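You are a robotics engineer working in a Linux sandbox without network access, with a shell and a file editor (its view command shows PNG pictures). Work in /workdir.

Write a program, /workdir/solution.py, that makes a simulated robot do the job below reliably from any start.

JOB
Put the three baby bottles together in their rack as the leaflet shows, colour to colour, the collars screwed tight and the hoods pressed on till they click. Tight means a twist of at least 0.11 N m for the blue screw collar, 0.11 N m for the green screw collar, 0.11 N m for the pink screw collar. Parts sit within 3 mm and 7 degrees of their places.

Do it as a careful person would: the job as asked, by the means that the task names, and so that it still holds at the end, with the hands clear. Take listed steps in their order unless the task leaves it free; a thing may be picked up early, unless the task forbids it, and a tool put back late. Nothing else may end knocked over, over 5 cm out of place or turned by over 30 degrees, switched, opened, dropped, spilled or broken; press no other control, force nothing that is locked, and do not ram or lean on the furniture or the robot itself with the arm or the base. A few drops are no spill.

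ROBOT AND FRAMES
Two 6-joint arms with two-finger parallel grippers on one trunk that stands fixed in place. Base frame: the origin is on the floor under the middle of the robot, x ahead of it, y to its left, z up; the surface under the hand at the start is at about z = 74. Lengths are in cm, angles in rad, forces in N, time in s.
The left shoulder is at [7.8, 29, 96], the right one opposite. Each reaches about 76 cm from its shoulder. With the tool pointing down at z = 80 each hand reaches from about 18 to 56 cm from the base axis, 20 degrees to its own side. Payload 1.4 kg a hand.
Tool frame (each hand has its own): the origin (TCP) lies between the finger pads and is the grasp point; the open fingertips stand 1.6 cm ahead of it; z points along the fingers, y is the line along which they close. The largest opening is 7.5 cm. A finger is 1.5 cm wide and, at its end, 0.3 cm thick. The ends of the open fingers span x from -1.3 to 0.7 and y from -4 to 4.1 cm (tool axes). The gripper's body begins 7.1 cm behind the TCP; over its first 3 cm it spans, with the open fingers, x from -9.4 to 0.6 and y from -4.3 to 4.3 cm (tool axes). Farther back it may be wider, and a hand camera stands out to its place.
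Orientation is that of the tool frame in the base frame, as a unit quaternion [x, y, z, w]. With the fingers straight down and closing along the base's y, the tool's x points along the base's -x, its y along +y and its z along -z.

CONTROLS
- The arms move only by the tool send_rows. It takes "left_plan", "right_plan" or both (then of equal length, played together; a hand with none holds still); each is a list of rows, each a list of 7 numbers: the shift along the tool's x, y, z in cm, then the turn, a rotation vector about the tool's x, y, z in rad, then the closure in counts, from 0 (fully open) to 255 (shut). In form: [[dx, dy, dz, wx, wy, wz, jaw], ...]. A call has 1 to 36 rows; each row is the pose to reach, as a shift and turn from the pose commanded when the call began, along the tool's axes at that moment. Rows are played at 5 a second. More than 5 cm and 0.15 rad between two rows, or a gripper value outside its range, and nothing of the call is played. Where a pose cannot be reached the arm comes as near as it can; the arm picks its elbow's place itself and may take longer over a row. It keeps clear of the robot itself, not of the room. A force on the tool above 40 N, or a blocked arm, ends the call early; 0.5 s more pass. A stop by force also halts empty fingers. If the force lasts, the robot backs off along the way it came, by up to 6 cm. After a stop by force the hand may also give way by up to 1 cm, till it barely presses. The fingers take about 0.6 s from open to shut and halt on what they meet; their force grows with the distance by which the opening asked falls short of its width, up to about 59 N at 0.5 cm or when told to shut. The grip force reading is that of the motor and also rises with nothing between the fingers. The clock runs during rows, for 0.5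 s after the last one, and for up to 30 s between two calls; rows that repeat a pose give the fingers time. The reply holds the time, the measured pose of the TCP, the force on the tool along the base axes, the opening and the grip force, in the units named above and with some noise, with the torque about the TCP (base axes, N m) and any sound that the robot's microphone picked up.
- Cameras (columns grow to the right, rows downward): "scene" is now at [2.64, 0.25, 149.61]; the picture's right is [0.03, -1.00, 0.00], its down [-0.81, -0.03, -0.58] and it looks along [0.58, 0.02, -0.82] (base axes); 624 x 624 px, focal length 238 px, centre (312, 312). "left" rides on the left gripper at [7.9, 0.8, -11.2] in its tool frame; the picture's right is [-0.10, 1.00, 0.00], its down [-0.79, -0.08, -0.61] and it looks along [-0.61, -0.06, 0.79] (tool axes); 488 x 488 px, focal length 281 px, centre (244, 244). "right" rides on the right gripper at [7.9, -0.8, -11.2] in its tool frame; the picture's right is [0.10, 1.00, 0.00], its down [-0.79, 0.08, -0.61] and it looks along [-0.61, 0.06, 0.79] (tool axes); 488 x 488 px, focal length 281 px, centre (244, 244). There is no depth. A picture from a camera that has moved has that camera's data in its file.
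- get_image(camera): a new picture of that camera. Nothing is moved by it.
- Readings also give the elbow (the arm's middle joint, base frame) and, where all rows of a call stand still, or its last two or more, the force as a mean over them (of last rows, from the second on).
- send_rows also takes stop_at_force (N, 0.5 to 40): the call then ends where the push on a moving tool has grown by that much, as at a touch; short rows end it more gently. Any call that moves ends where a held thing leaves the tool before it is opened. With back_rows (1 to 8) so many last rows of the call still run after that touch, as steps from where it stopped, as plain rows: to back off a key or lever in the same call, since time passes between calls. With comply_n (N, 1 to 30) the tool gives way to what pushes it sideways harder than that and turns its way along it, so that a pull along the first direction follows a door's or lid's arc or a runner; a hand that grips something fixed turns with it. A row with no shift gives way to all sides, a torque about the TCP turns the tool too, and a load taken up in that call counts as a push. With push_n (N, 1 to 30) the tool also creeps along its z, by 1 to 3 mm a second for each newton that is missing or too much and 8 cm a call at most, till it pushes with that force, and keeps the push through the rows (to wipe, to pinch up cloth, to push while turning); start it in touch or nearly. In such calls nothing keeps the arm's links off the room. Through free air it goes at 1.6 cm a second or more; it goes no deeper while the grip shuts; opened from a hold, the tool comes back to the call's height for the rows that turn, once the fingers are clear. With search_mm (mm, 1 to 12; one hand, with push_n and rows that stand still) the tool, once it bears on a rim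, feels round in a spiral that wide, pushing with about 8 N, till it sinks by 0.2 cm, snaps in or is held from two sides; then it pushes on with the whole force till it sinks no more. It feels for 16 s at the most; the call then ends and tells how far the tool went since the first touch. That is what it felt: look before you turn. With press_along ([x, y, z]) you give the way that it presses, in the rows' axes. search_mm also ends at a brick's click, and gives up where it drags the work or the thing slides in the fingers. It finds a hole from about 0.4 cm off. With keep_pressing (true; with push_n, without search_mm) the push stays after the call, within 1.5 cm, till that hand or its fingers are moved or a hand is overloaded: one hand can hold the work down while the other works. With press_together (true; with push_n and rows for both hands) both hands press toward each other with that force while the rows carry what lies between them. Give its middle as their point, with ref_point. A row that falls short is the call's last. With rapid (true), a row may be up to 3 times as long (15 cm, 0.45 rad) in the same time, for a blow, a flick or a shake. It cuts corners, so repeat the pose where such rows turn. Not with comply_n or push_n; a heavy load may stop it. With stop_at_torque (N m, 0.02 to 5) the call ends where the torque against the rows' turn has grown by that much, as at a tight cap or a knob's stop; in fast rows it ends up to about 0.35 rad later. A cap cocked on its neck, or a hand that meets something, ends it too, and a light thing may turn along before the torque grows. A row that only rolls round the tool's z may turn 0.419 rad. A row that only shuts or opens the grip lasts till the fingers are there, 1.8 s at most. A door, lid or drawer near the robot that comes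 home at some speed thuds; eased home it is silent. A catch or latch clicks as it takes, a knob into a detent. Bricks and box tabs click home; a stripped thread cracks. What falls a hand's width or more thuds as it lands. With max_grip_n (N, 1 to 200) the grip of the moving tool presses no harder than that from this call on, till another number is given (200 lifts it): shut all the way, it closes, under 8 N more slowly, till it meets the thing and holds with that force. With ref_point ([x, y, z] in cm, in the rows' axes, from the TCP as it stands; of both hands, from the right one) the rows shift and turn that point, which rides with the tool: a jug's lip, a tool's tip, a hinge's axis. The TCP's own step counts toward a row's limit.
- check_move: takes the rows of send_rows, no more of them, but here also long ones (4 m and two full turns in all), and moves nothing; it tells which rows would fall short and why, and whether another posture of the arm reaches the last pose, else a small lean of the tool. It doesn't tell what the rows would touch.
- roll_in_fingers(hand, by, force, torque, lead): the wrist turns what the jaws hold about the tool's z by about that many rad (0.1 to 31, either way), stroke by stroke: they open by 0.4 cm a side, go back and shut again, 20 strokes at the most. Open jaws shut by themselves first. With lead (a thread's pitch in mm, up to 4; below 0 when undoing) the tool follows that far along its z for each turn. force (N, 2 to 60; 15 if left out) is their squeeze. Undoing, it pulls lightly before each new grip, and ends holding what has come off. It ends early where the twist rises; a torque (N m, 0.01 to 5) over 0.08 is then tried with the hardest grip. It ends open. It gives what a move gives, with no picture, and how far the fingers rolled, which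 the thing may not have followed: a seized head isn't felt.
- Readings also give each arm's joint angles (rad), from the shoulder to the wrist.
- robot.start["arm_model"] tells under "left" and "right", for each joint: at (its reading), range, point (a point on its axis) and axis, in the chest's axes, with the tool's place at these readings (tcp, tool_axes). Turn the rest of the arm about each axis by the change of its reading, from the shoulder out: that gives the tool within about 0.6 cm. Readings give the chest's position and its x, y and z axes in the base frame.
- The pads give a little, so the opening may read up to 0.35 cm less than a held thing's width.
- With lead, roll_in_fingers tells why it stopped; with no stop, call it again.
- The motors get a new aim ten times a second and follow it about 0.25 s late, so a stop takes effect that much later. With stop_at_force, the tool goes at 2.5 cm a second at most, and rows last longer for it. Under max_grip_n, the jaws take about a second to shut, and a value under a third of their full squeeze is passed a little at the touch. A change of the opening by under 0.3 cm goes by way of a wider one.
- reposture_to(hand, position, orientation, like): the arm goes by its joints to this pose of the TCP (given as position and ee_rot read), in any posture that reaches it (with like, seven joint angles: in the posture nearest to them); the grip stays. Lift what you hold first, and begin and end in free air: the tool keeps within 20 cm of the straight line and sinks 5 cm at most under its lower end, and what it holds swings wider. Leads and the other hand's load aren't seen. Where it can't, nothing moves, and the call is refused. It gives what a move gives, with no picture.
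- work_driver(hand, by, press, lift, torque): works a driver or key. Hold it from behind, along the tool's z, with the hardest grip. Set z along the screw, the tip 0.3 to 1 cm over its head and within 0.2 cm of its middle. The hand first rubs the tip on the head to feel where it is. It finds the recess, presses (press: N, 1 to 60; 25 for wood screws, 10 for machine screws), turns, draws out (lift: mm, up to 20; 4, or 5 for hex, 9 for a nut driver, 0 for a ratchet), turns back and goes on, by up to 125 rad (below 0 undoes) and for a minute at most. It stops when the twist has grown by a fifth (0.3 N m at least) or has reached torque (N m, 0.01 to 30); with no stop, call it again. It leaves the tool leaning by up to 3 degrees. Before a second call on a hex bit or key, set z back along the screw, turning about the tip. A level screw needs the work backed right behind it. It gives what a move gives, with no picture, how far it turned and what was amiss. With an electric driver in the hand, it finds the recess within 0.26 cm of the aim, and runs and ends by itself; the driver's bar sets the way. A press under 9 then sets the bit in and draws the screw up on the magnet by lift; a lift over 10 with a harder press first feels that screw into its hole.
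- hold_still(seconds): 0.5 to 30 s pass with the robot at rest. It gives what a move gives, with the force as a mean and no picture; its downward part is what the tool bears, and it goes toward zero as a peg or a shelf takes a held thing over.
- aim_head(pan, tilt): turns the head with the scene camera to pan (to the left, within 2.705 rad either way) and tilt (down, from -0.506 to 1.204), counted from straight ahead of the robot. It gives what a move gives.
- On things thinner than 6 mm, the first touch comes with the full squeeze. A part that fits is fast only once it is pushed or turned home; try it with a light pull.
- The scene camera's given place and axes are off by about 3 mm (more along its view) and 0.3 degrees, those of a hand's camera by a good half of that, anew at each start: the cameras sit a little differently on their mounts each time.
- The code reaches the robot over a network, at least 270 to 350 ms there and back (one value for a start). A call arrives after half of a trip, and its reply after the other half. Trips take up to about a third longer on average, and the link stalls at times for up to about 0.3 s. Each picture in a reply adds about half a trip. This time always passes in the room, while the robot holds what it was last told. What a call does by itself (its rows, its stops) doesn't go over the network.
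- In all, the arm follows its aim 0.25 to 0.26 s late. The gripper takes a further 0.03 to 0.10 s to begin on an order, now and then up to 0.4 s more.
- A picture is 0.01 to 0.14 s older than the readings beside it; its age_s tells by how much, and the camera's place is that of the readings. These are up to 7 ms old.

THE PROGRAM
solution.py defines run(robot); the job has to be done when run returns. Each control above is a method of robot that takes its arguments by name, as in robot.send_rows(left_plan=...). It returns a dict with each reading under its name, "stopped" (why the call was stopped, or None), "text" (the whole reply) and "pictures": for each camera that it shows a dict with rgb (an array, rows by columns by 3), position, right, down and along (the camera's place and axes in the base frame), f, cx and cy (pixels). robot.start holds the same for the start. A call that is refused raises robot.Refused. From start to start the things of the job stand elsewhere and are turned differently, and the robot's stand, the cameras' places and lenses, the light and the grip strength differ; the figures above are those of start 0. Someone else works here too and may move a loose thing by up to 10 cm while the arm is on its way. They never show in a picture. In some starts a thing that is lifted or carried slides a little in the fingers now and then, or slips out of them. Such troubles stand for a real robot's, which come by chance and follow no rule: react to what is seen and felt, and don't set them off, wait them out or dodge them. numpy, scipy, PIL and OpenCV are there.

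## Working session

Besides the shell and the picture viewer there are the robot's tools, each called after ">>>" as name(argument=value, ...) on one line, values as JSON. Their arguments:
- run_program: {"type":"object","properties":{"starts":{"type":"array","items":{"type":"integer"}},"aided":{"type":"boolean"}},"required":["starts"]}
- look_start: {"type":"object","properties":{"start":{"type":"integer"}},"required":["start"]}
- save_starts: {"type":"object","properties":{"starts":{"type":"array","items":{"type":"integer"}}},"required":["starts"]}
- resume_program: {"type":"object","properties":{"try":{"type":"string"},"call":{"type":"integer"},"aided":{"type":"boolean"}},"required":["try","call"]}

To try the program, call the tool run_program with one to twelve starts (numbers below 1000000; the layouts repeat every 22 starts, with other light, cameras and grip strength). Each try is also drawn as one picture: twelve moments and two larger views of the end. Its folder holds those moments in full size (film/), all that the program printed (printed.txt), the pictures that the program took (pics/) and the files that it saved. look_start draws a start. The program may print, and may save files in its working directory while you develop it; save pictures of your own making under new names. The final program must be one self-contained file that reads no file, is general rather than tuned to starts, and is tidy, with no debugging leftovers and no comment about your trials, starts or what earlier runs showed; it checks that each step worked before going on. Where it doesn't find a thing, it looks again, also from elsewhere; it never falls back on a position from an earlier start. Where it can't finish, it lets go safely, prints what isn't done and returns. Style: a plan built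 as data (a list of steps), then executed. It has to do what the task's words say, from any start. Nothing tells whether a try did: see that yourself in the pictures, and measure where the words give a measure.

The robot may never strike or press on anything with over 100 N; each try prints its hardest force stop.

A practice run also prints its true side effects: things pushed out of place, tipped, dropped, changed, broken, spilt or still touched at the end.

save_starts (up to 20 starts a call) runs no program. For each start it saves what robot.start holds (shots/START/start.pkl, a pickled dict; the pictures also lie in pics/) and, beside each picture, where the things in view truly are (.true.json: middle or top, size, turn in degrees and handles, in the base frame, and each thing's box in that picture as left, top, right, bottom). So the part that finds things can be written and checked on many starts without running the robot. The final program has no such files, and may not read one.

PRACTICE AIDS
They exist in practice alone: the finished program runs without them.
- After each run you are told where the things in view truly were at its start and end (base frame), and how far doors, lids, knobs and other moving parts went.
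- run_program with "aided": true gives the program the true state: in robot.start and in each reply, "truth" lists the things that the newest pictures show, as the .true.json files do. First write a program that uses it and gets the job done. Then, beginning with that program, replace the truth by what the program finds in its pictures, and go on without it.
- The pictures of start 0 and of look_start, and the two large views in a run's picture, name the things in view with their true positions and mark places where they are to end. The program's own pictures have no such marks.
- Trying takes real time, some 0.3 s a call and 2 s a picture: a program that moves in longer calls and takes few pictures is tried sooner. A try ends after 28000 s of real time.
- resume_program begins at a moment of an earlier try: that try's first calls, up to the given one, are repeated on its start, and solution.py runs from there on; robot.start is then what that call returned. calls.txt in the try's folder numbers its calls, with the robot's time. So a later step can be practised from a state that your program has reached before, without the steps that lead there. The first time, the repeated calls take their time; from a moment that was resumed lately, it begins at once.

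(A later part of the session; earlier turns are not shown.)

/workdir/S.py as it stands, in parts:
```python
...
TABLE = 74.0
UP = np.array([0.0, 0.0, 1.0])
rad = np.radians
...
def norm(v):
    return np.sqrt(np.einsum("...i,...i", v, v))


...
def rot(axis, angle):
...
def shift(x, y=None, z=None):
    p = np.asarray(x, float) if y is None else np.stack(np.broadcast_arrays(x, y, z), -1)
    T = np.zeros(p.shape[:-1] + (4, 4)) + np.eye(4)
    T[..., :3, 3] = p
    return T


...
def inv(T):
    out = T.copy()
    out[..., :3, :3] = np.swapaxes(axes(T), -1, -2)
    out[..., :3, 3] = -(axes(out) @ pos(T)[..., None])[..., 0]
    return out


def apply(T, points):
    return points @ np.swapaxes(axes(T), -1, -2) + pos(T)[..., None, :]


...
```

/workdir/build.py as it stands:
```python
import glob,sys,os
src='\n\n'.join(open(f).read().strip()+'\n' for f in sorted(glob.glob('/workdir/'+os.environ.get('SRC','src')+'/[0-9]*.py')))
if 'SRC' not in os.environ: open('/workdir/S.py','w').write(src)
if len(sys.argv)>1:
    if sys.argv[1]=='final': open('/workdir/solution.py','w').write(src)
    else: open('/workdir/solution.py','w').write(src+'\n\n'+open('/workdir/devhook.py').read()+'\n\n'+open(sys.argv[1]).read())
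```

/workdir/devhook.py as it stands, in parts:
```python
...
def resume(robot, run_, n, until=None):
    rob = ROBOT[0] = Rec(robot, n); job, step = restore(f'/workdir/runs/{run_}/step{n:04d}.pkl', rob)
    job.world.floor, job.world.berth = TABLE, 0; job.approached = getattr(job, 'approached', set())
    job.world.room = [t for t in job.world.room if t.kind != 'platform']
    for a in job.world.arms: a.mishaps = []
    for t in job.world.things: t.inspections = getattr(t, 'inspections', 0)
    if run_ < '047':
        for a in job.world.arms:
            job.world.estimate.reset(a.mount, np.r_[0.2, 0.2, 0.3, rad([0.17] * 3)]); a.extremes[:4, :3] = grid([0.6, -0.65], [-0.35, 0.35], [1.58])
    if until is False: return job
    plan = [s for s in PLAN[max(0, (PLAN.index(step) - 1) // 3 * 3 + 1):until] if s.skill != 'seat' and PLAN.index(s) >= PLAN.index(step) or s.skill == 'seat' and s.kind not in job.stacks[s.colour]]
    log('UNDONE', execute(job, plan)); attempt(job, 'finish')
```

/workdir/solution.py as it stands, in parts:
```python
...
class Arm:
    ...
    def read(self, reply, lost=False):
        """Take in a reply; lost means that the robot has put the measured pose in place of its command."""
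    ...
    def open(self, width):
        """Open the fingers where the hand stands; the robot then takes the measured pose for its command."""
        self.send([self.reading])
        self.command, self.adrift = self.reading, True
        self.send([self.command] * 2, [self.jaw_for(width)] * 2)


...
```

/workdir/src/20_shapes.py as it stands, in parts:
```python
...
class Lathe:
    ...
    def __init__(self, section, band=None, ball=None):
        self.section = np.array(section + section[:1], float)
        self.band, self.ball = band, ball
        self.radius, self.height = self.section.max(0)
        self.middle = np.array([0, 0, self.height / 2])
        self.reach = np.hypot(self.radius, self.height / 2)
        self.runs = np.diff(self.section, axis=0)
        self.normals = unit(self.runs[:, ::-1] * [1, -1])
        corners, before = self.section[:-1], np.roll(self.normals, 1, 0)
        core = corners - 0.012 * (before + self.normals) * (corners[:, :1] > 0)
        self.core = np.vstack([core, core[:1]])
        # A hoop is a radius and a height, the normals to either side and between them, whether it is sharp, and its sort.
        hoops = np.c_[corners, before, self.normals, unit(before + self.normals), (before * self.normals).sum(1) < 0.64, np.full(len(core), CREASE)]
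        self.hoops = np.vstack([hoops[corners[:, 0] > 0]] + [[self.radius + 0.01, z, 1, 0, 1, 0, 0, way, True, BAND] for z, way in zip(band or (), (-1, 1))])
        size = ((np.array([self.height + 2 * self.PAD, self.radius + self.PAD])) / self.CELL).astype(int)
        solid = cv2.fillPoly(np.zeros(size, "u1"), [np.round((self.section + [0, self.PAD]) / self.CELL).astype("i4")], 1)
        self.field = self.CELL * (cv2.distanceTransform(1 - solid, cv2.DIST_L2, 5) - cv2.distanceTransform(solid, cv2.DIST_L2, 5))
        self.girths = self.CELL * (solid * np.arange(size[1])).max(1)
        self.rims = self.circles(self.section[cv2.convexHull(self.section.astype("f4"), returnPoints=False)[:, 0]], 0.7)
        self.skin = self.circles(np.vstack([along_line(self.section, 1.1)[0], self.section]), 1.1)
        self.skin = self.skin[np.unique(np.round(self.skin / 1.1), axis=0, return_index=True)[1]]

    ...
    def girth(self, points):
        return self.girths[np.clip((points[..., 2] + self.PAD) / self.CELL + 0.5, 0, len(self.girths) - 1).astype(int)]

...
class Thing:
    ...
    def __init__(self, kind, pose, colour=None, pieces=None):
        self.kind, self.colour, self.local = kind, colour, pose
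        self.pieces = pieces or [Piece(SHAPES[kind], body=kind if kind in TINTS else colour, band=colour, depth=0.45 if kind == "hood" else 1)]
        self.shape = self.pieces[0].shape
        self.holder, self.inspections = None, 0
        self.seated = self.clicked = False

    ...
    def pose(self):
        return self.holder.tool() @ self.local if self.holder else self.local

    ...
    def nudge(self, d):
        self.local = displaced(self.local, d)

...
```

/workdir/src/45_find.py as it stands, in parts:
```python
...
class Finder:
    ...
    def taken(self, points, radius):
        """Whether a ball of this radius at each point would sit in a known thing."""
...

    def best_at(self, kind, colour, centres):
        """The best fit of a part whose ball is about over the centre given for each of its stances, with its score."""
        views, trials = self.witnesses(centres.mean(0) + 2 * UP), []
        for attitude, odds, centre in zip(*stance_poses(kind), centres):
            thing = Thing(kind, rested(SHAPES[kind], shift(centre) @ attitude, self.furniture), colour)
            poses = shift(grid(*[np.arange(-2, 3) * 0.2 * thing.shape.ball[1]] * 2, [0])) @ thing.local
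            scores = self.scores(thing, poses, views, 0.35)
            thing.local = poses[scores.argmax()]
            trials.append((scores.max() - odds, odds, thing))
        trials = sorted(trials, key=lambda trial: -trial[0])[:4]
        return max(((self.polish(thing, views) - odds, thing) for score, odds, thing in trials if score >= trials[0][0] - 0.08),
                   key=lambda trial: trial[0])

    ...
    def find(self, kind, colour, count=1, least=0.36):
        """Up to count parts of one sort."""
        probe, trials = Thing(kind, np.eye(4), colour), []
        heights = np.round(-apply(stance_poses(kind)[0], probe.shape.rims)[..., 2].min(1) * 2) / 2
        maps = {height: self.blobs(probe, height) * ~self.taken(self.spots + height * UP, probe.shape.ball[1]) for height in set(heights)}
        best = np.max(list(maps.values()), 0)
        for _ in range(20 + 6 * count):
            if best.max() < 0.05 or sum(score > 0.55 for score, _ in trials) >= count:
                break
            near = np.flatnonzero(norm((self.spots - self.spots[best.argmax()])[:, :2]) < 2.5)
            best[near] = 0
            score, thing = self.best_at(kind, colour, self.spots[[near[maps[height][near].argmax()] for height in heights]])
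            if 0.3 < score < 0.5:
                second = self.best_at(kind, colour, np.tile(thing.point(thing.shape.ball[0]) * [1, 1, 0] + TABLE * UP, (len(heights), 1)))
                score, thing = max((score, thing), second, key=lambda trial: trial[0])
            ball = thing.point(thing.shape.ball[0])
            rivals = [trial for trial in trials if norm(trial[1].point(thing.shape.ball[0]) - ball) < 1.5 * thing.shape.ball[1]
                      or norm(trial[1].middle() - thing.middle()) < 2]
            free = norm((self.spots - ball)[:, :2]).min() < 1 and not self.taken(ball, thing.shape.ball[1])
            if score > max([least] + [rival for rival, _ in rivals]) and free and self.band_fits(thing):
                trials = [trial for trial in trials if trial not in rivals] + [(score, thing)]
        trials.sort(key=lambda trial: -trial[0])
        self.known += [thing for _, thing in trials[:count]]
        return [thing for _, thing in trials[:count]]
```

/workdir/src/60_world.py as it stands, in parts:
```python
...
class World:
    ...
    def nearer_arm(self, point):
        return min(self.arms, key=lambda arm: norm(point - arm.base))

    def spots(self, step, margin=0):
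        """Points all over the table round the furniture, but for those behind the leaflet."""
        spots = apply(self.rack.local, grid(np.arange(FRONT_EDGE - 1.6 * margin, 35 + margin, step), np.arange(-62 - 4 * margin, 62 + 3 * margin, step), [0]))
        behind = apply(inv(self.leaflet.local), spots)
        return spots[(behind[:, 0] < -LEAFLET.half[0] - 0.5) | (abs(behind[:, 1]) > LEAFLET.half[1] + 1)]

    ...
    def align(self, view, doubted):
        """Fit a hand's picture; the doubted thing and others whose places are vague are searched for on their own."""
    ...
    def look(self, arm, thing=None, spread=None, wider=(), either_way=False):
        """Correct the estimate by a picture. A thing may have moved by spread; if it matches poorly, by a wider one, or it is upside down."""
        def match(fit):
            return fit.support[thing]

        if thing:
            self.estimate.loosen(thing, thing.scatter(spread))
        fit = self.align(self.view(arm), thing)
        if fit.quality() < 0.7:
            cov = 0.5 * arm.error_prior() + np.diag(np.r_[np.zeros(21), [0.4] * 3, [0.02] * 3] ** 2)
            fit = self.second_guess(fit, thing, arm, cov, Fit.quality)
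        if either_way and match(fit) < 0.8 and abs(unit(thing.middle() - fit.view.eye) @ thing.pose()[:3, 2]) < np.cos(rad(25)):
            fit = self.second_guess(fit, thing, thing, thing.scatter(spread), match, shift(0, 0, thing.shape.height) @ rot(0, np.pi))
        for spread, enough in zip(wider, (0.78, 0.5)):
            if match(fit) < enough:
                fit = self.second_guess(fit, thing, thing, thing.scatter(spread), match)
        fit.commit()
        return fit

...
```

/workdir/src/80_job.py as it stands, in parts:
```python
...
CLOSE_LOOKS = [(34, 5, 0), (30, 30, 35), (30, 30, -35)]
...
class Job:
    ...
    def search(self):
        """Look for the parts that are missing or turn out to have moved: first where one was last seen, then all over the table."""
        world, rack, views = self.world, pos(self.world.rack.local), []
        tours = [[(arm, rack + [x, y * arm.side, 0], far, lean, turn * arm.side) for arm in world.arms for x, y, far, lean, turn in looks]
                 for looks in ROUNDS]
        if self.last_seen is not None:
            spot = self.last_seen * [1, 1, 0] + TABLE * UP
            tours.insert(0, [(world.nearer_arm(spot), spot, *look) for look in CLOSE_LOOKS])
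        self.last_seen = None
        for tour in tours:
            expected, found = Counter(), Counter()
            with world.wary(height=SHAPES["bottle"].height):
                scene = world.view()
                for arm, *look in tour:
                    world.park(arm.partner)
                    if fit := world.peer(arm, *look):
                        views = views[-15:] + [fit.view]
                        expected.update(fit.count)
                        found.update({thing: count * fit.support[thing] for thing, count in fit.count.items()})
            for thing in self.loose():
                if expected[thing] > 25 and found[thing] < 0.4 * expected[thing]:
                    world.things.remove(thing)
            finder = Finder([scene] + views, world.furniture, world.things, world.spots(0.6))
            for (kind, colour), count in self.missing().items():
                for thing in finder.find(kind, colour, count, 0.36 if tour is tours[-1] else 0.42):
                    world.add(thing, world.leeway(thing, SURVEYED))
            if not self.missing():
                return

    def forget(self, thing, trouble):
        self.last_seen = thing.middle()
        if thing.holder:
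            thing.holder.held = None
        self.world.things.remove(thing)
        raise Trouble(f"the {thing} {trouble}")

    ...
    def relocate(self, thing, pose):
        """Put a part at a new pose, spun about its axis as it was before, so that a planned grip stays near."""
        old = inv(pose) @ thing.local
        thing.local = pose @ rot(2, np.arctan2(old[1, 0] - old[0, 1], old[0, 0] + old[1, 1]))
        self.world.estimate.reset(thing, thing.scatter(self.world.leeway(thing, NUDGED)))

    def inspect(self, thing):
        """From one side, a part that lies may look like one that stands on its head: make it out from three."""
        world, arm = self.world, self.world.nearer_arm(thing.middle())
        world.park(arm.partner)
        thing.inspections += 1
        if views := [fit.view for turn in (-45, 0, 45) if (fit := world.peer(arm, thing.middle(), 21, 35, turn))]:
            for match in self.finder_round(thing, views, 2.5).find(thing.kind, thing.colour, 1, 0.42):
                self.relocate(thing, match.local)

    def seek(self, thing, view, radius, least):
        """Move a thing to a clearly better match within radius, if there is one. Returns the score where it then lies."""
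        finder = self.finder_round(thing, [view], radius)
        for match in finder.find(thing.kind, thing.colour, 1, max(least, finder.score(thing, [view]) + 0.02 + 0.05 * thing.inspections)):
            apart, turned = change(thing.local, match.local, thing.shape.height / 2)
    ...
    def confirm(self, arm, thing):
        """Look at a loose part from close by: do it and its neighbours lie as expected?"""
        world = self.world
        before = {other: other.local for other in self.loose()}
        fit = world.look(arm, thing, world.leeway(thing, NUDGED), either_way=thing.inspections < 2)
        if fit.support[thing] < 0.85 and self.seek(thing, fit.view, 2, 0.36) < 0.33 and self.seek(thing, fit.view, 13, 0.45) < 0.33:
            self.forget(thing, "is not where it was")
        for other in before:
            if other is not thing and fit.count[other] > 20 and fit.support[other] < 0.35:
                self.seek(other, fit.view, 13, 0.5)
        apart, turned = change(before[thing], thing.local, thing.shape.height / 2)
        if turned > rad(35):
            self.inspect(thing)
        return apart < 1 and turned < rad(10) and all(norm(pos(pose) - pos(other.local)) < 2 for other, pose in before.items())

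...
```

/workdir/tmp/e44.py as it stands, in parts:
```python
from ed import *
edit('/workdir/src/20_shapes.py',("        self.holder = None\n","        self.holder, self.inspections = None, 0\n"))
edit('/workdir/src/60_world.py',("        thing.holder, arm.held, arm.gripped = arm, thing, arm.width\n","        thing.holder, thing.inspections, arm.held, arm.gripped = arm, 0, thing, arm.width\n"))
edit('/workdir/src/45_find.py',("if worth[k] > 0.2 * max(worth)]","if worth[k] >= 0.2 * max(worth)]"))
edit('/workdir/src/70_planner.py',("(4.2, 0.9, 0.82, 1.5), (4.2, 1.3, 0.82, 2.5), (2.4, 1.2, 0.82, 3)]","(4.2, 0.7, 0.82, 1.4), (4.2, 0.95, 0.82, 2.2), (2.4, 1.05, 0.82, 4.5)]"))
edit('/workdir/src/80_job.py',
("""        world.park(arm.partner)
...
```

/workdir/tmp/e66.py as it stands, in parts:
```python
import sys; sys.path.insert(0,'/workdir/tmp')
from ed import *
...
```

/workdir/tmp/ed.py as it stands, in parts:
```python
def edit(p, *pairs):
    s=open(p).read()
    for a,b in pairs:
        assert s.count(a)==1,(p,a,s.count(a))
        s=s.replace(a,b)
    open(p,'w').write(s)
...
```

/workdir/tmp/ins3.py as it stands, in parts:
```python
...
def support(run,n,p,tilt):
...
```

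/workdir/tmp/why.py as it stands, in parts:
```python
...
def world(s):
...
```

```bash
cd /workdir && cat src/50_arm.py && cat tmp/ins.py
```

```text
# ---------------------------------------------------------------------------
# An arm: where its tool truly is, and how to move it in spite of its friction.
# ---------------------------------------------------------------------------

ERROR_SPREAD = np.r_[rad([0.7, 4, 5, 5, 1.0, 3.5]), [0.2] * 15, [0.15] * 3, [rad(0.5)] * 3]
STIFFNESS = np.array([72, 72, 72, 17.5, 9, 9.0])
STICK_SLIP = np.array([0.002, 0.004, 0.006, 0.003, 0.0025, 0.003])
SUBSETS = grid(*[(0, 1)] * 6)
SHOULDER = np.eye(6)[1]
OPEN = 7.5
TRUNK = Thing("trunk", shift(0, 0, 60), pieces=[Piece(Slab(35.4, 89, 26))] + [Piece(Slab(24, 11.5, 40), (0, y, 0)) for y in (-30, 30)])

# A joint trails its motor's reading by the play of its gear and by a share of the lead that the command has.
PLAY = np.array([0.00215, 0, 0, 0, 0, 0])
GIVE = np.array([0.05, 0.058, 0.02, 0.03, 0.08, 0.07])


class Arm:
    def __init__(self, robot, name, side):
        self.robot, self.name, self.side, self.partner = robot, name, side, None
        self.base = np.array([6.0, 30.0 * side, 96.0])
        self.error = np.zeros(len(ERROR_SPREAD))
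        self.mount = Mount()
        self.held = self.work = None
        self.mishaps = []
        self.gripped = self.doubt = self.jaw = 0.0
        self.reading = self.command = self.play = np.zeros(6)
        self.extra_lead, self.lessons = np.zeros((2, 2, 6))
        self.read(robot.start, lost=True)
        self.seen_at = self.q
        self.camera = inv(forward(self.base, self.reading)) @ camera_pose(robot.start["pictures"][name])
        self.spheres = np.vstack([HAND_SPHERES, [8.4, 0.8 * side, -11.9, 1.75]])
        self.extremes = np.vstack([grid([0.6, -0.65], [-0.35, 0.35], [1.58], [0]), grid([-9], [-3.6, 3.6], [-6.4], [1.1]), self.spheres[-1]])

    def read(self, reply, lost=False):
        """Take in a reply; lost means that the robot has put the measured pose in place of its command."""
        angles = np.delete(reply[self.name + "_joint angles"], 2)
        q = (angles - [0, 0, 0, 0, np.pi / 2, 0]) * [-self.side, 1, 1, 1, -self.side, -self.side]
        J = jacobian(self.base, q)[:3]
        q += J.T @ np.linalg.solve(J @ J.T + 400 * np.eye(3), reply[self.name + "_position"] - pos(forward(self.base, q)))
        self.play, self.reading = np.clip(self.play + q - self.reading, -PLAY, PLAY), q
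        if lost:
            self.command, self.adrift = q, True
        self.q = q - self.play - GIVE * (self.command - q)
        self.width = reply[self.name + "_grip_width"]
        self.force = np.array(reply[self.name + "_wrist_force"])
        self.torque = np.array(reply[self.name + "_wrist_torque"])
        if self.work and ("snap" in reply["text"] or "click" in reply["text"]):
            self.work.clicked = True

    # The tool's true pose follows from offsets of the joints, a smooth field and a local rest.

    def error_prior(self):
        """The offsets of the joints mostly turn the tool: in the usual posture they shift it little."""
        cov = np.diag(ERROR_SPREAD ** 2)
        link = np.pad(jacobian(self.base, np.array([0, 0.3, 1.75, 1.05, 0, 0]))[:3], ((0, 0), (0, len(cov) - 6)))
        return cov - cov @ link.T @ np.linalg.solve(link @ cov @ link.T + 0.4 ** 2 * np.eye(3), link @ cov)

    def field(self, q):
        M = np.zeros(q.shape[:-1] + (6, len(ERROR_SPREAD) - 6))
        terms = [1 + 0 * q[..., 0], q[..., 0] + 0.3 * self.side, 2 * (q[..., 1:4].sum(-1) - 2.6), q[..., 4], q[..., 2] - 1.4]
        M[..., :3, :-6] = np.concatenate([axes(rot(2, q[..., 0])) * term[..., None, None] for term in terms], -1)
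        M[..., -6:] = np.eye(6)
        return M

    def error_map(self, q):
        return np.concatenate([jacobian(self.base, q + self.error[:6]), self.field(q)], -1)

    def nudge(self, d):
        self.error = self.error + d

    def age(self, estimate):
        """The local rest holds only near the posture where it was seen."""
        moved = difference(forward(self.base, self.seen_at), forward(self.base, self.q))
        keep = np.ones(len(self.error))
        keep[-6:] = np.exp(-(0.3 + norm(moved[:3]) + 20 * norm(moved[3:])) / 25)
        self.error = self.error * keep
        estimate.loosen(self, ERROR_SPREAD * np.sqrt(1 - keep ** 2), keep)
        self.seen_at = self.q

    def tool(self, q=None):
        q = self.q if q is None else q
        return displaced(forward(self.base, q + self.error[:6]), self.field(q) @ self.error[6:])

    def solve(self, T):
        """The joint angles at which the tool truly is at T, and their margin."""
        q, margin = backward(self.base, T)
        for _ in range(2):
            q, margin = backward(self.base, displaced(T, -self.field(q) @ self.error[6:]))
            q = q - self.error[:6]
        return q, np.minimum(margin, slack(q))

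    def links(self, q):
        """Spheres along the upper arm, the forearm and the wrist."""
        joints = skeleton(self.base, q + self.error[:6])
        spots = [(0, 0.6, 4.5), (0, 0.8, 4.5), (0, 1, 6.5), (1, 0.2, 6.5), (1, 0.4, 5.5), (1, 0.6, 5), (1, 0.8, 4.5), (1, 1, 5), (2, 0.6, 4.5), (2, 1, 4)]
        return np.stack([joints[..., k, :] * (1 - t) + joints[..., k + 1, :] * t for k, t, _ in spots], -2), np.array([r for *_, r in spots])

    def off_trunk(self, q, width):
        """The gap between the hand and the robot's trunk; the robot goes by the pose that its motors read."""
        spheres = np.vstack([self.spheres, np.pad(finger_points(FINGER_END, width), ((0, 0), (0, 1)))])
        return (TRUNK.distance(apply(forward(self.base, q), spheres[:, :3])) - spheres[:, 3]).min(1)

    def send(self, commands, jaws=None, **options):
        """Play commanded joint angles."""
        jaws = [self.jaw] * len(commands) if jaws is None else jaws
        rows, last = [], self.command
        for q, jaw in zip(np.clip(commands, JOINT_LOW + [0, 0, 0.3, 0, 0, 0], JOINT_HIGH), jaws):
            step = difference(forward(self.base, last), forward(self.base, q))
            pieces = int(max(norm(step[:3]) / 4.6, norm(step[3:]) / 0.14)) + 1
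            rows += [(last + (q - last) * k / pieces, jaw) for k in range(1, pieces + 1)]
            last = q
        for start in range(0, len(rows), 36):
            joints, jaws = zip(*rows[start:start + 36])
            steps = inv(forward(self.base, self.command)) @ forward(self.base, np.array(joints))
            plan = np.c_[pos(steps), turn_vector(axes(steps)), jaws].tolist()
            reply = self.robot.send_rows(**{self.name + "_plan": plan}, **options)
            self.command, self.jaw = joints[-1], jaws[-1]
            stopped = reply["stopped"] or ("short by" in reply["text"] and "out of reach")
            self.read(reply, lost=bool(stopped))
            if stopped:
                self.partner.read(reply, lost=True)
                raise Trouble(f"the {self.name} arm was stopped: {stopped}")

    def anchor(self):
        """Where the robot's command is known only roughly, set it anew."""
        if self.adrift:
            pose, self.command, self.adrift = forward(self.base, self.reading), self.reading, False
            self.read(self.robot.reposture_to(hand=self.name, position=pos(pose).tolist(), orientation=Rotation.from_matrix(axes(pose)).as_quat().tolist()))

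    def lead(self, q, heading):
        """How far ahead of each joint its command has to be for it to slide that way (0: to stay put)."""
        reach = norm(skeleton(0, q)[:, :2])
        friction = np.array([5.9, max(14, 0.66 * reach[2]), 16.5, 12.5 + 0.7 * abs(reach[3] - reach[2]), 11.5 + 6 * abs(q[4]), 13.8])
        sag = np.array([0, -2.5, -4, 0.5, 0, 0])
        back, ahead = self.extra_lead
        return (sag + heading * friction) * (1 + GIVE) / 1000 + heading * PLAY + (back * (1 - heading) + ahead * (1 + heading)) / 2

    def load(self, q, force):
        """How far beyond q the command has to lie for the TCP to push with this force."""
        return np.asarray(force) @ jacobian(self.base, q + self.error[:6])[..., :3, :] * (1 + GIVE) / STIFFNESS / 100

    def follow(self, path, load=0.0, jaws=None, rest=1, free=True):
        """Move the joints along path; from a short, free move, learn what lead they turned out to need."""
        before, last, heading, commands = self.q, self.q, np.zeros(6), []
        far = abs(path[-1] - before).max() > 0.25
        if far:
            self.extra_lead, self.lessons = 0.6 * self.extra_lead, 0 * self.lessons
        for q in path:
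            moving = abs(q - last) > 0.0008
            heading, last = np.where(moving, np.sign(q - last), heading), np.where(moving, q, last)
            commands.append(q + self.lead(q, heading))
        commands = list(np.array(commands) + load)
        self.send(commands + commands[-1:] * rest, None if jaws is None else list(jaws) + list(jaws[-1:]) * rest)
        if free and not far:
            driven, stuck = np.array([heading < 0, heading > 0]), abs(self.q - before) < 0.3 * abs(path[-1] - before)
            gain = np.where(stuck, 0.65, np.maximum(1 / (1.5 + self.lessons), 0.3))
            self.extra_lead = np.clip(self.extra_lead + driven * gain * np.clip(path[-1] - self.q, -0.012, 0.012), -0.02, 0.02)
            self.lessons = self.lessons + driven

    def joint_path(self, waypoints):
        """Rows through joint waypoints, easing in and out."""
        waypoints = np.vstack([self.q, waypoints])
        dense = np.vstack([np.linspace(a, b, 12, endpoint=False) for a, b in zip(waypoints[:-1], waypoints[1:])] + [waypoints[-1:]])
        poses = forward(self.base, dense)
        steps = difference(poses[:-1], poses[1:])
        length = np.r_[0, np.cumsum(np.maximum(norm(steps[:, :3]) / 4.2, norm(steps[:, 3:]) / 0.125) + 1e-6)]
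        pace = np.ones(int(length[-1]) + 2)
        pace[[0, -1]] = 0.5
        marks = np.cumsum(pace) / pace.sum() * length[-1]
        return np.stack([np.interp(marks, length, column) for column in dense.T], 1)

    def straight(self, goal, step=1.0):
        """Joint angles along the straight way from the tool's pose to goal, slowing down at the end."""
        start = self.tool()
        d = difference(start, goal)
        pace = np.r_[np.ones(int(max(norm(d[:3]) / step, norm(d[3:]) / 0.1)) + 1), 0.55, 0.2]
        path, margin = self.solve(displaced(start, d * (np.cumsum(pace) / pace.sum())[:, None]))
        if margin.min() < 0:
            raise Trouble("the way is out of reach")
        return path

    def withdraw(self, way):
        """Shift the tool by way, or by as much of that as is within reach."""
        path, margin = self.solve(shift(np.linspace(0, 1, 3 + int(norm(way) / 1.2))[1:, None] * way) @ self.tool())
        path = path[np.cumprod(margin > 0.02) > 0]
        if len(path):
            self.follow(path)

    def settle(self, goal, tolerance, height, tries, point=(0, 0, 0), way=UP, free=True):
        """Creep up on goal with as few joints as will bring a point of the tool there; a miss along way counts as height."""
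        weights = np.diag(1 / np.array([tolerance, tolerance, height, rad(2), rad(2), rad(5)]))
        weights[:2, 2] = -way[:2] / way[2] / tolerance
        for _ in range(tries):
            here = self.tool() @ shift(point)
            miss = weights @ difference(here, goal @ shift(point))
            if norm(miss) < 1:
                break
            J = weights @ difference(here, self.tool(self.q + 1e-4 * np.eye(6)) @ shift(point)).T / 1e-4
            parts = J * SUBSETS[:, None]
            moves = np.linalg.solve(np.swapaxes(parts, 1, 2) @ parts + 300 * np.eye(6), (miss @ parts)[..., None])[..., 0]
            cost = norm(miss - moves @ J.T) ** 2 + SUBSETS @ ((J * STICK_SLIP) ** 2).sum(0)
            cost[slack(self.q + moves) < 0.02] = np.inf
            if not SUBSETS[cost.argmin()].any():
                break
            self.follow(self.q + moves[cost.argmin()] * np.array([[0.6], [1]]), rest=0, free=free)

    def arc(self, point):
        """How a point of the tool shifts as the shoulder alone turns, and that turn, for each cm that the point rises."""
        way = np.diff(pos(self.tool(self.q + np.outer([0, 1e-4], SHOULDER)) @ shift(point)), axis=0)[0]
        return way / way[2], 1e-4 / way[2] * SHOULDER

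    def dip(self, point, depths):
        """Lower a point of the tool through these depths by the shoulder alone, till it bears on something."""
        start, turn = self.q[1], self.arc(point)[1][1]
        for k, depth in enumerate(depths):
            before = self.q[1]
            self.follow(self.q + np.outer([0.6, 1], SHOULDER) * (start - depth * turn - before), rest=0, free=False)
            if k and (before - self.q[1]) / turn < 0.4 * (depth - depths[k - 1]):
                break

    def sweep(self, path, force):
        """Bear down with this force, and go on doing so along path."""
        load = self.load(path, -force * UP)
        self.send(self.q + np.outer([0.25, 0.5, 0.75, 1], load[0]))
        self.follow(path, load, free=False)

    def relax(self):
        """Take the strain out of the joints."""
        self.send(self.q + np.outer([0.6, 0.3, 0], self.command - self.q))

    def wriggle(self, goal, force):
        """Bear down toward goal with this force to spare, going round in small circles."""
        start, turns = self.tool(), np.linspace(0, 2, 13)[1:]
        moves = np.outer(np.minimum(turns, 1), difference(start, goal))
        moves[:, :2] += 0.25 * np.minimum(1, 2.5 - 2.5 * abs(turns - 1))[:, None] * rot(2, 2 * np.pi * turns)[:, :2, 0]
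        path = self.solve(displaced(start, moves))[0]
        self.follow(np.vstack([path, path[-1] + 0.002 * SHOULDER]), self.load(self.q, -force * UP), free=False)

    def jaw_for(self, width):
        return float(np.clip(255 * (1 - (width - 0.05) / OPEN), 0, 255))

    def close(self, force):
        """Shut the fingers on whatever lies between them; a part that shifts under them may halt the first go."""
        for _ in range(2):
            with suppress(Trouble):
                return self.send([self.command] * 2, [255] * 2, max_grip_n=force)

    def open(self, width):
        """Open the fingers where the hand stands; the robot then takes the measured pose for its command."""
        self.send([self.reading])
        self.command, self.adrift = self.reading, True
        self.send([self.command] * 2, [self.jaw_for(width)] * 2)
from dev import *
import re
def insp(run):
    L=open(f'/workdir/runs/{run}/log.txt').read().split('\n'); looks=[]
    for l in L:
        if m:=re.match(r'\s+#(\d+) LOOK',l): looks.append(int(m.group(1)))
        if l.startswith('INSPECTED insert'): yield looks[-3:],np.array([float(x) for x in re.search(r'\[(.*?)\]',l).group(1).split()]),l
def crop(v,p,r=2.2,s=200):
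    c=v.project(p[None])[0]; k=s/2/(r*v.scale(p))
    return cv2.warpAffine(np.ascontiguousarray(v.rgb[...,::-1]),np.array([[-k,0,s/2+k*c[0]],[0,-k,s/2+k*c[1]]]),(s,s),flags=cv2.INTER_CUBIC)
if __name__=='__main__':
    rows=[]
    for run in ('056_start209','055_start205'):
        for ns,p,l in insp(run):
            row=[]
            for n in ns:
                w,v,_=load(f'/workdir/runs/{run}/snap/{n:04d}.pkl'); fit=w.align(v,None); row.append(crop(v,p)); o=v.eye-p; print(n,f'far {norm(o):.0f} elev {90-np.degrees(angle_between(o,UP)):.0f}',end=' | ')
            print(l[9:60]); rows.append(np.hstack(row))
    cv2.imwrite('ins.png',np.vstack([np.hstack((rows[i:i+2]*2)[:2]) for i in range(0,len(rows),2)]))
```

```bash
cd /workdir && cp -r src src_v9 && cat > tmp/e90.py <<'EOF'
import sys; sys.path.insert(0,'/workdir/tmp')
from ed import *
edit('/workdir/src/80_job.py',
('''        if self.last_seen is not None:
            spot = self.last_seen * [1, 1, 0] + TABLE * UP
            tours.insert(0, [(world.nearer_arm(spot), spot, *look) for look in CLOSE_LOOKS])
        self.last_seen = None
        for tour in tours:
''','''        areas = [world.spots(0.6)] * len(tours)
        if self.last_seen is not None:
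            spot = self.last_seen * [1, 1, 0] + TABLE * UP
            tours.insert(0, [(world.nearer_arm(spot), spot, *look) for look in CLOSE_LOOKS])
            areas.insert(0, areas[0][norm(areas[0] - spot) < norm(areas[0] - spot).min() + 16])
        self.last_seen = None
        for tour, area in zip(tours, areas):
'''),
('world.furniture, world.things, world.spots(0.6))','world.furniture, world.things, area)'),
('''    def inspect(self, thing):
        """From one side, a part that lies may look like one that stands on its head: make it out from three."""
''','''    def support(self, thing, pose, view):
        """The share of its edges that a picture shows, if a part is near this pose."""
        self.relocate(thing, pose)
        fit = self.world.align(view, thing)
        fit.nudge(-fit.total)
        return fit.support[thing]

    def inspect(self, thing):
        """From one side it is hard to tell whether a part lies, stands or stands on its head: make it out from three."""
'''),
('''                self.relocate(thing, match.local)

    def seek(''','''                self.relocate(thing, match.local)
            if abs(thing.local[2, 2]) > 0.9:
                poses = thing.local, thing.local @ thing.shape.flip
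                self.relocate(thing, max(poses, key=lambda pose: sum(self.support(thing, pose, view) for view in views)))

    def seek('''),
('''        if turned > rad(35):
            self.inspect(thing)
        return apart < 1 and turned < rad(10) and all(''','''        thing.surprises = 0 if apart < 1 and turned < rad(10) else thing.surprises + 1
        if thing.surprises > 4:
            self.forget(thing, "looks different each time")
        if turned > rad(35):
            self.inspect(thing)
        return not thing.surprises and all('''))
edit('/workdir/src/20_shapes.py',
("self.holder, self.inspections = None, 0","self.holder, self.inspections, self.surprises = None, 0, 0"),
('''        self.reach = np.hypot(self.radius, self.height / 2)
''','''        self.reach = np.hypot(self.radius, self.height / 2)
        self.flip = shift(0, 0, self.height) @ rot(0, np.pi)
'''))
edit('/workdir/src/60_world.py',("match, shift(0, 0, thing.shape.height) @ rot(0, np.pi))","match, thing.shape.flip)"))
edit('/workdir/src/45_find.py',
('''    def best_at(self''','''    def pierced(self, thing):
        """Whether a ring or a post would stick deep in the thing."""
        points = np.vstack([apply(inv(thing.local) @ other.local @ piece.offset, piece.shape.rims)
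                            for other in self.furniture for piece in other.pieces[1:]])
        return (thing.shape.girth(points) - norm(points[:, :2]) > 0.9).any()

    def best_at(self'''),
("and not self.taken(ball, thing.shape.ball[1])\n","and not self.taken(ball, thing.shape.ball[1]) and not self.pierced(thing)\n"))
edit('/workdir/devhook.py',("t.inspections = getattr(t, 'inspections', 0)","t.inspections = getattr(t, 'inspections', 0); t.surprises = 0"))
EOF
python3 tmp/e90.py && python3 build.py && grep -n "pink bottle" runs/056_start216/log.txt | cut -c1-260 | head -12; cat tmp/svall.sh; tail -5 tmp/sv_after.txt | cut -c1-200
```

```text
31:FOUND blue collar[ 49 -26]t0 green collar[ 32 -28]t4 pink collar[ 58 -38]t0 blue hood[ 50 -38]t0 green hood[ 81 -21]t0 pink hood[ 39 -17]t1 insert[38 -6]t0 insert[39  3]t0 insert[33  5]t0 blue bottle[46 30]t0 green bottle[59 29]t0 pink bottle[54 58]t0 teat[
128:  #101 LOOK q=0.72 n=776 r dp [ 0.15 -0.14 -0.06] dw [-0.1 -0.1  0.1] pink bottle:[0. 0. 0.]/0d s0.21n121 
129:   second guess pink bottle 0.24 -> kept
130:   second guess pink bottle 0.24 -> kept
131:  #102 LOOK q=0.71 n=773 r dp [0.01 0.01 0.02] dw [ 0.  -0.1  0. ] pink bottle:[0. 0. 0.]/0d s0.24n120 
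133:  #104 LOOK q=0.82 n=775 r dp [ 0.09 -0.06 -0.01] dw [-0.  -0.   0.4] pink bottle:[0. 0. 0.]/0d s0.28n116 
134:   second guess pink bottle 0.32 -> kept
135:   second guess pink bottle 0.32 -> kept
136:  #105 LOOK q=0.80 n=808 r dp [0.04 0.02 0.04] dw [ 0.1 -0.1  0. ] pink bottle:[-0.08  0.01 -0.86]/0d s0.32n148 
138:PICK pink bottle [54.12 58.07 78.9 ] t0 left lean 36 w5.10 d0 final True fall 0.00 rest [51.62 -6.39 74.81] t0
142:   second guess FLIP pink bottle 0.06 -> kept
143:  #108 LOOK q=0.15 n=335 l dp [ 0.06 -0.03  0.1 ] dw [-0.3 -0.2  0.2] pink bottle:[-0.01  0.   -0.  ]/0d s0.06n218 
cd /workdir; python3 build.py; cd tmp; (python3 sv.py 0 $@ > a.txt 2>&1 & python3 sv.py 1 $@ > b.txt 2>&1; wait); sort -n a.txt b.txt | cut -c1-330
34 | 18/16 10s
36 | 18/16 16s | weak tube 0.46
50 | 18/17 16s | pose insert[21. 35.] t180/0 | pose tube[22. 25.] t85/84
55 | 18/17 17s | pose insert[58. 13.] t69/0 | weak teat 0.46 | weak teat 0.44
63 | 18/16 22s | pose insert[62. 13.] t74/0 | pose insert[70. 60.] t74/0 | weak pink bottle 0.44
```

```bash
cd /workdir && bash tmp/svall.sh > tmp/sv_after2.txt 2>&1; diff <(sed -E 's/ [0-9]+s//' tmp/sv_after.txt) <(sed -E 's/ [0-9]+s//' tmp/sv_after2.txt) | cut -c1-220 | head -30
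```

```text
(no output)
```

```bash
cd /workdir && python3 build.py tmp/none.py && python3 -c "import ast;ast.parse(open('solution.py').read())"
```

```text
(no output)
```

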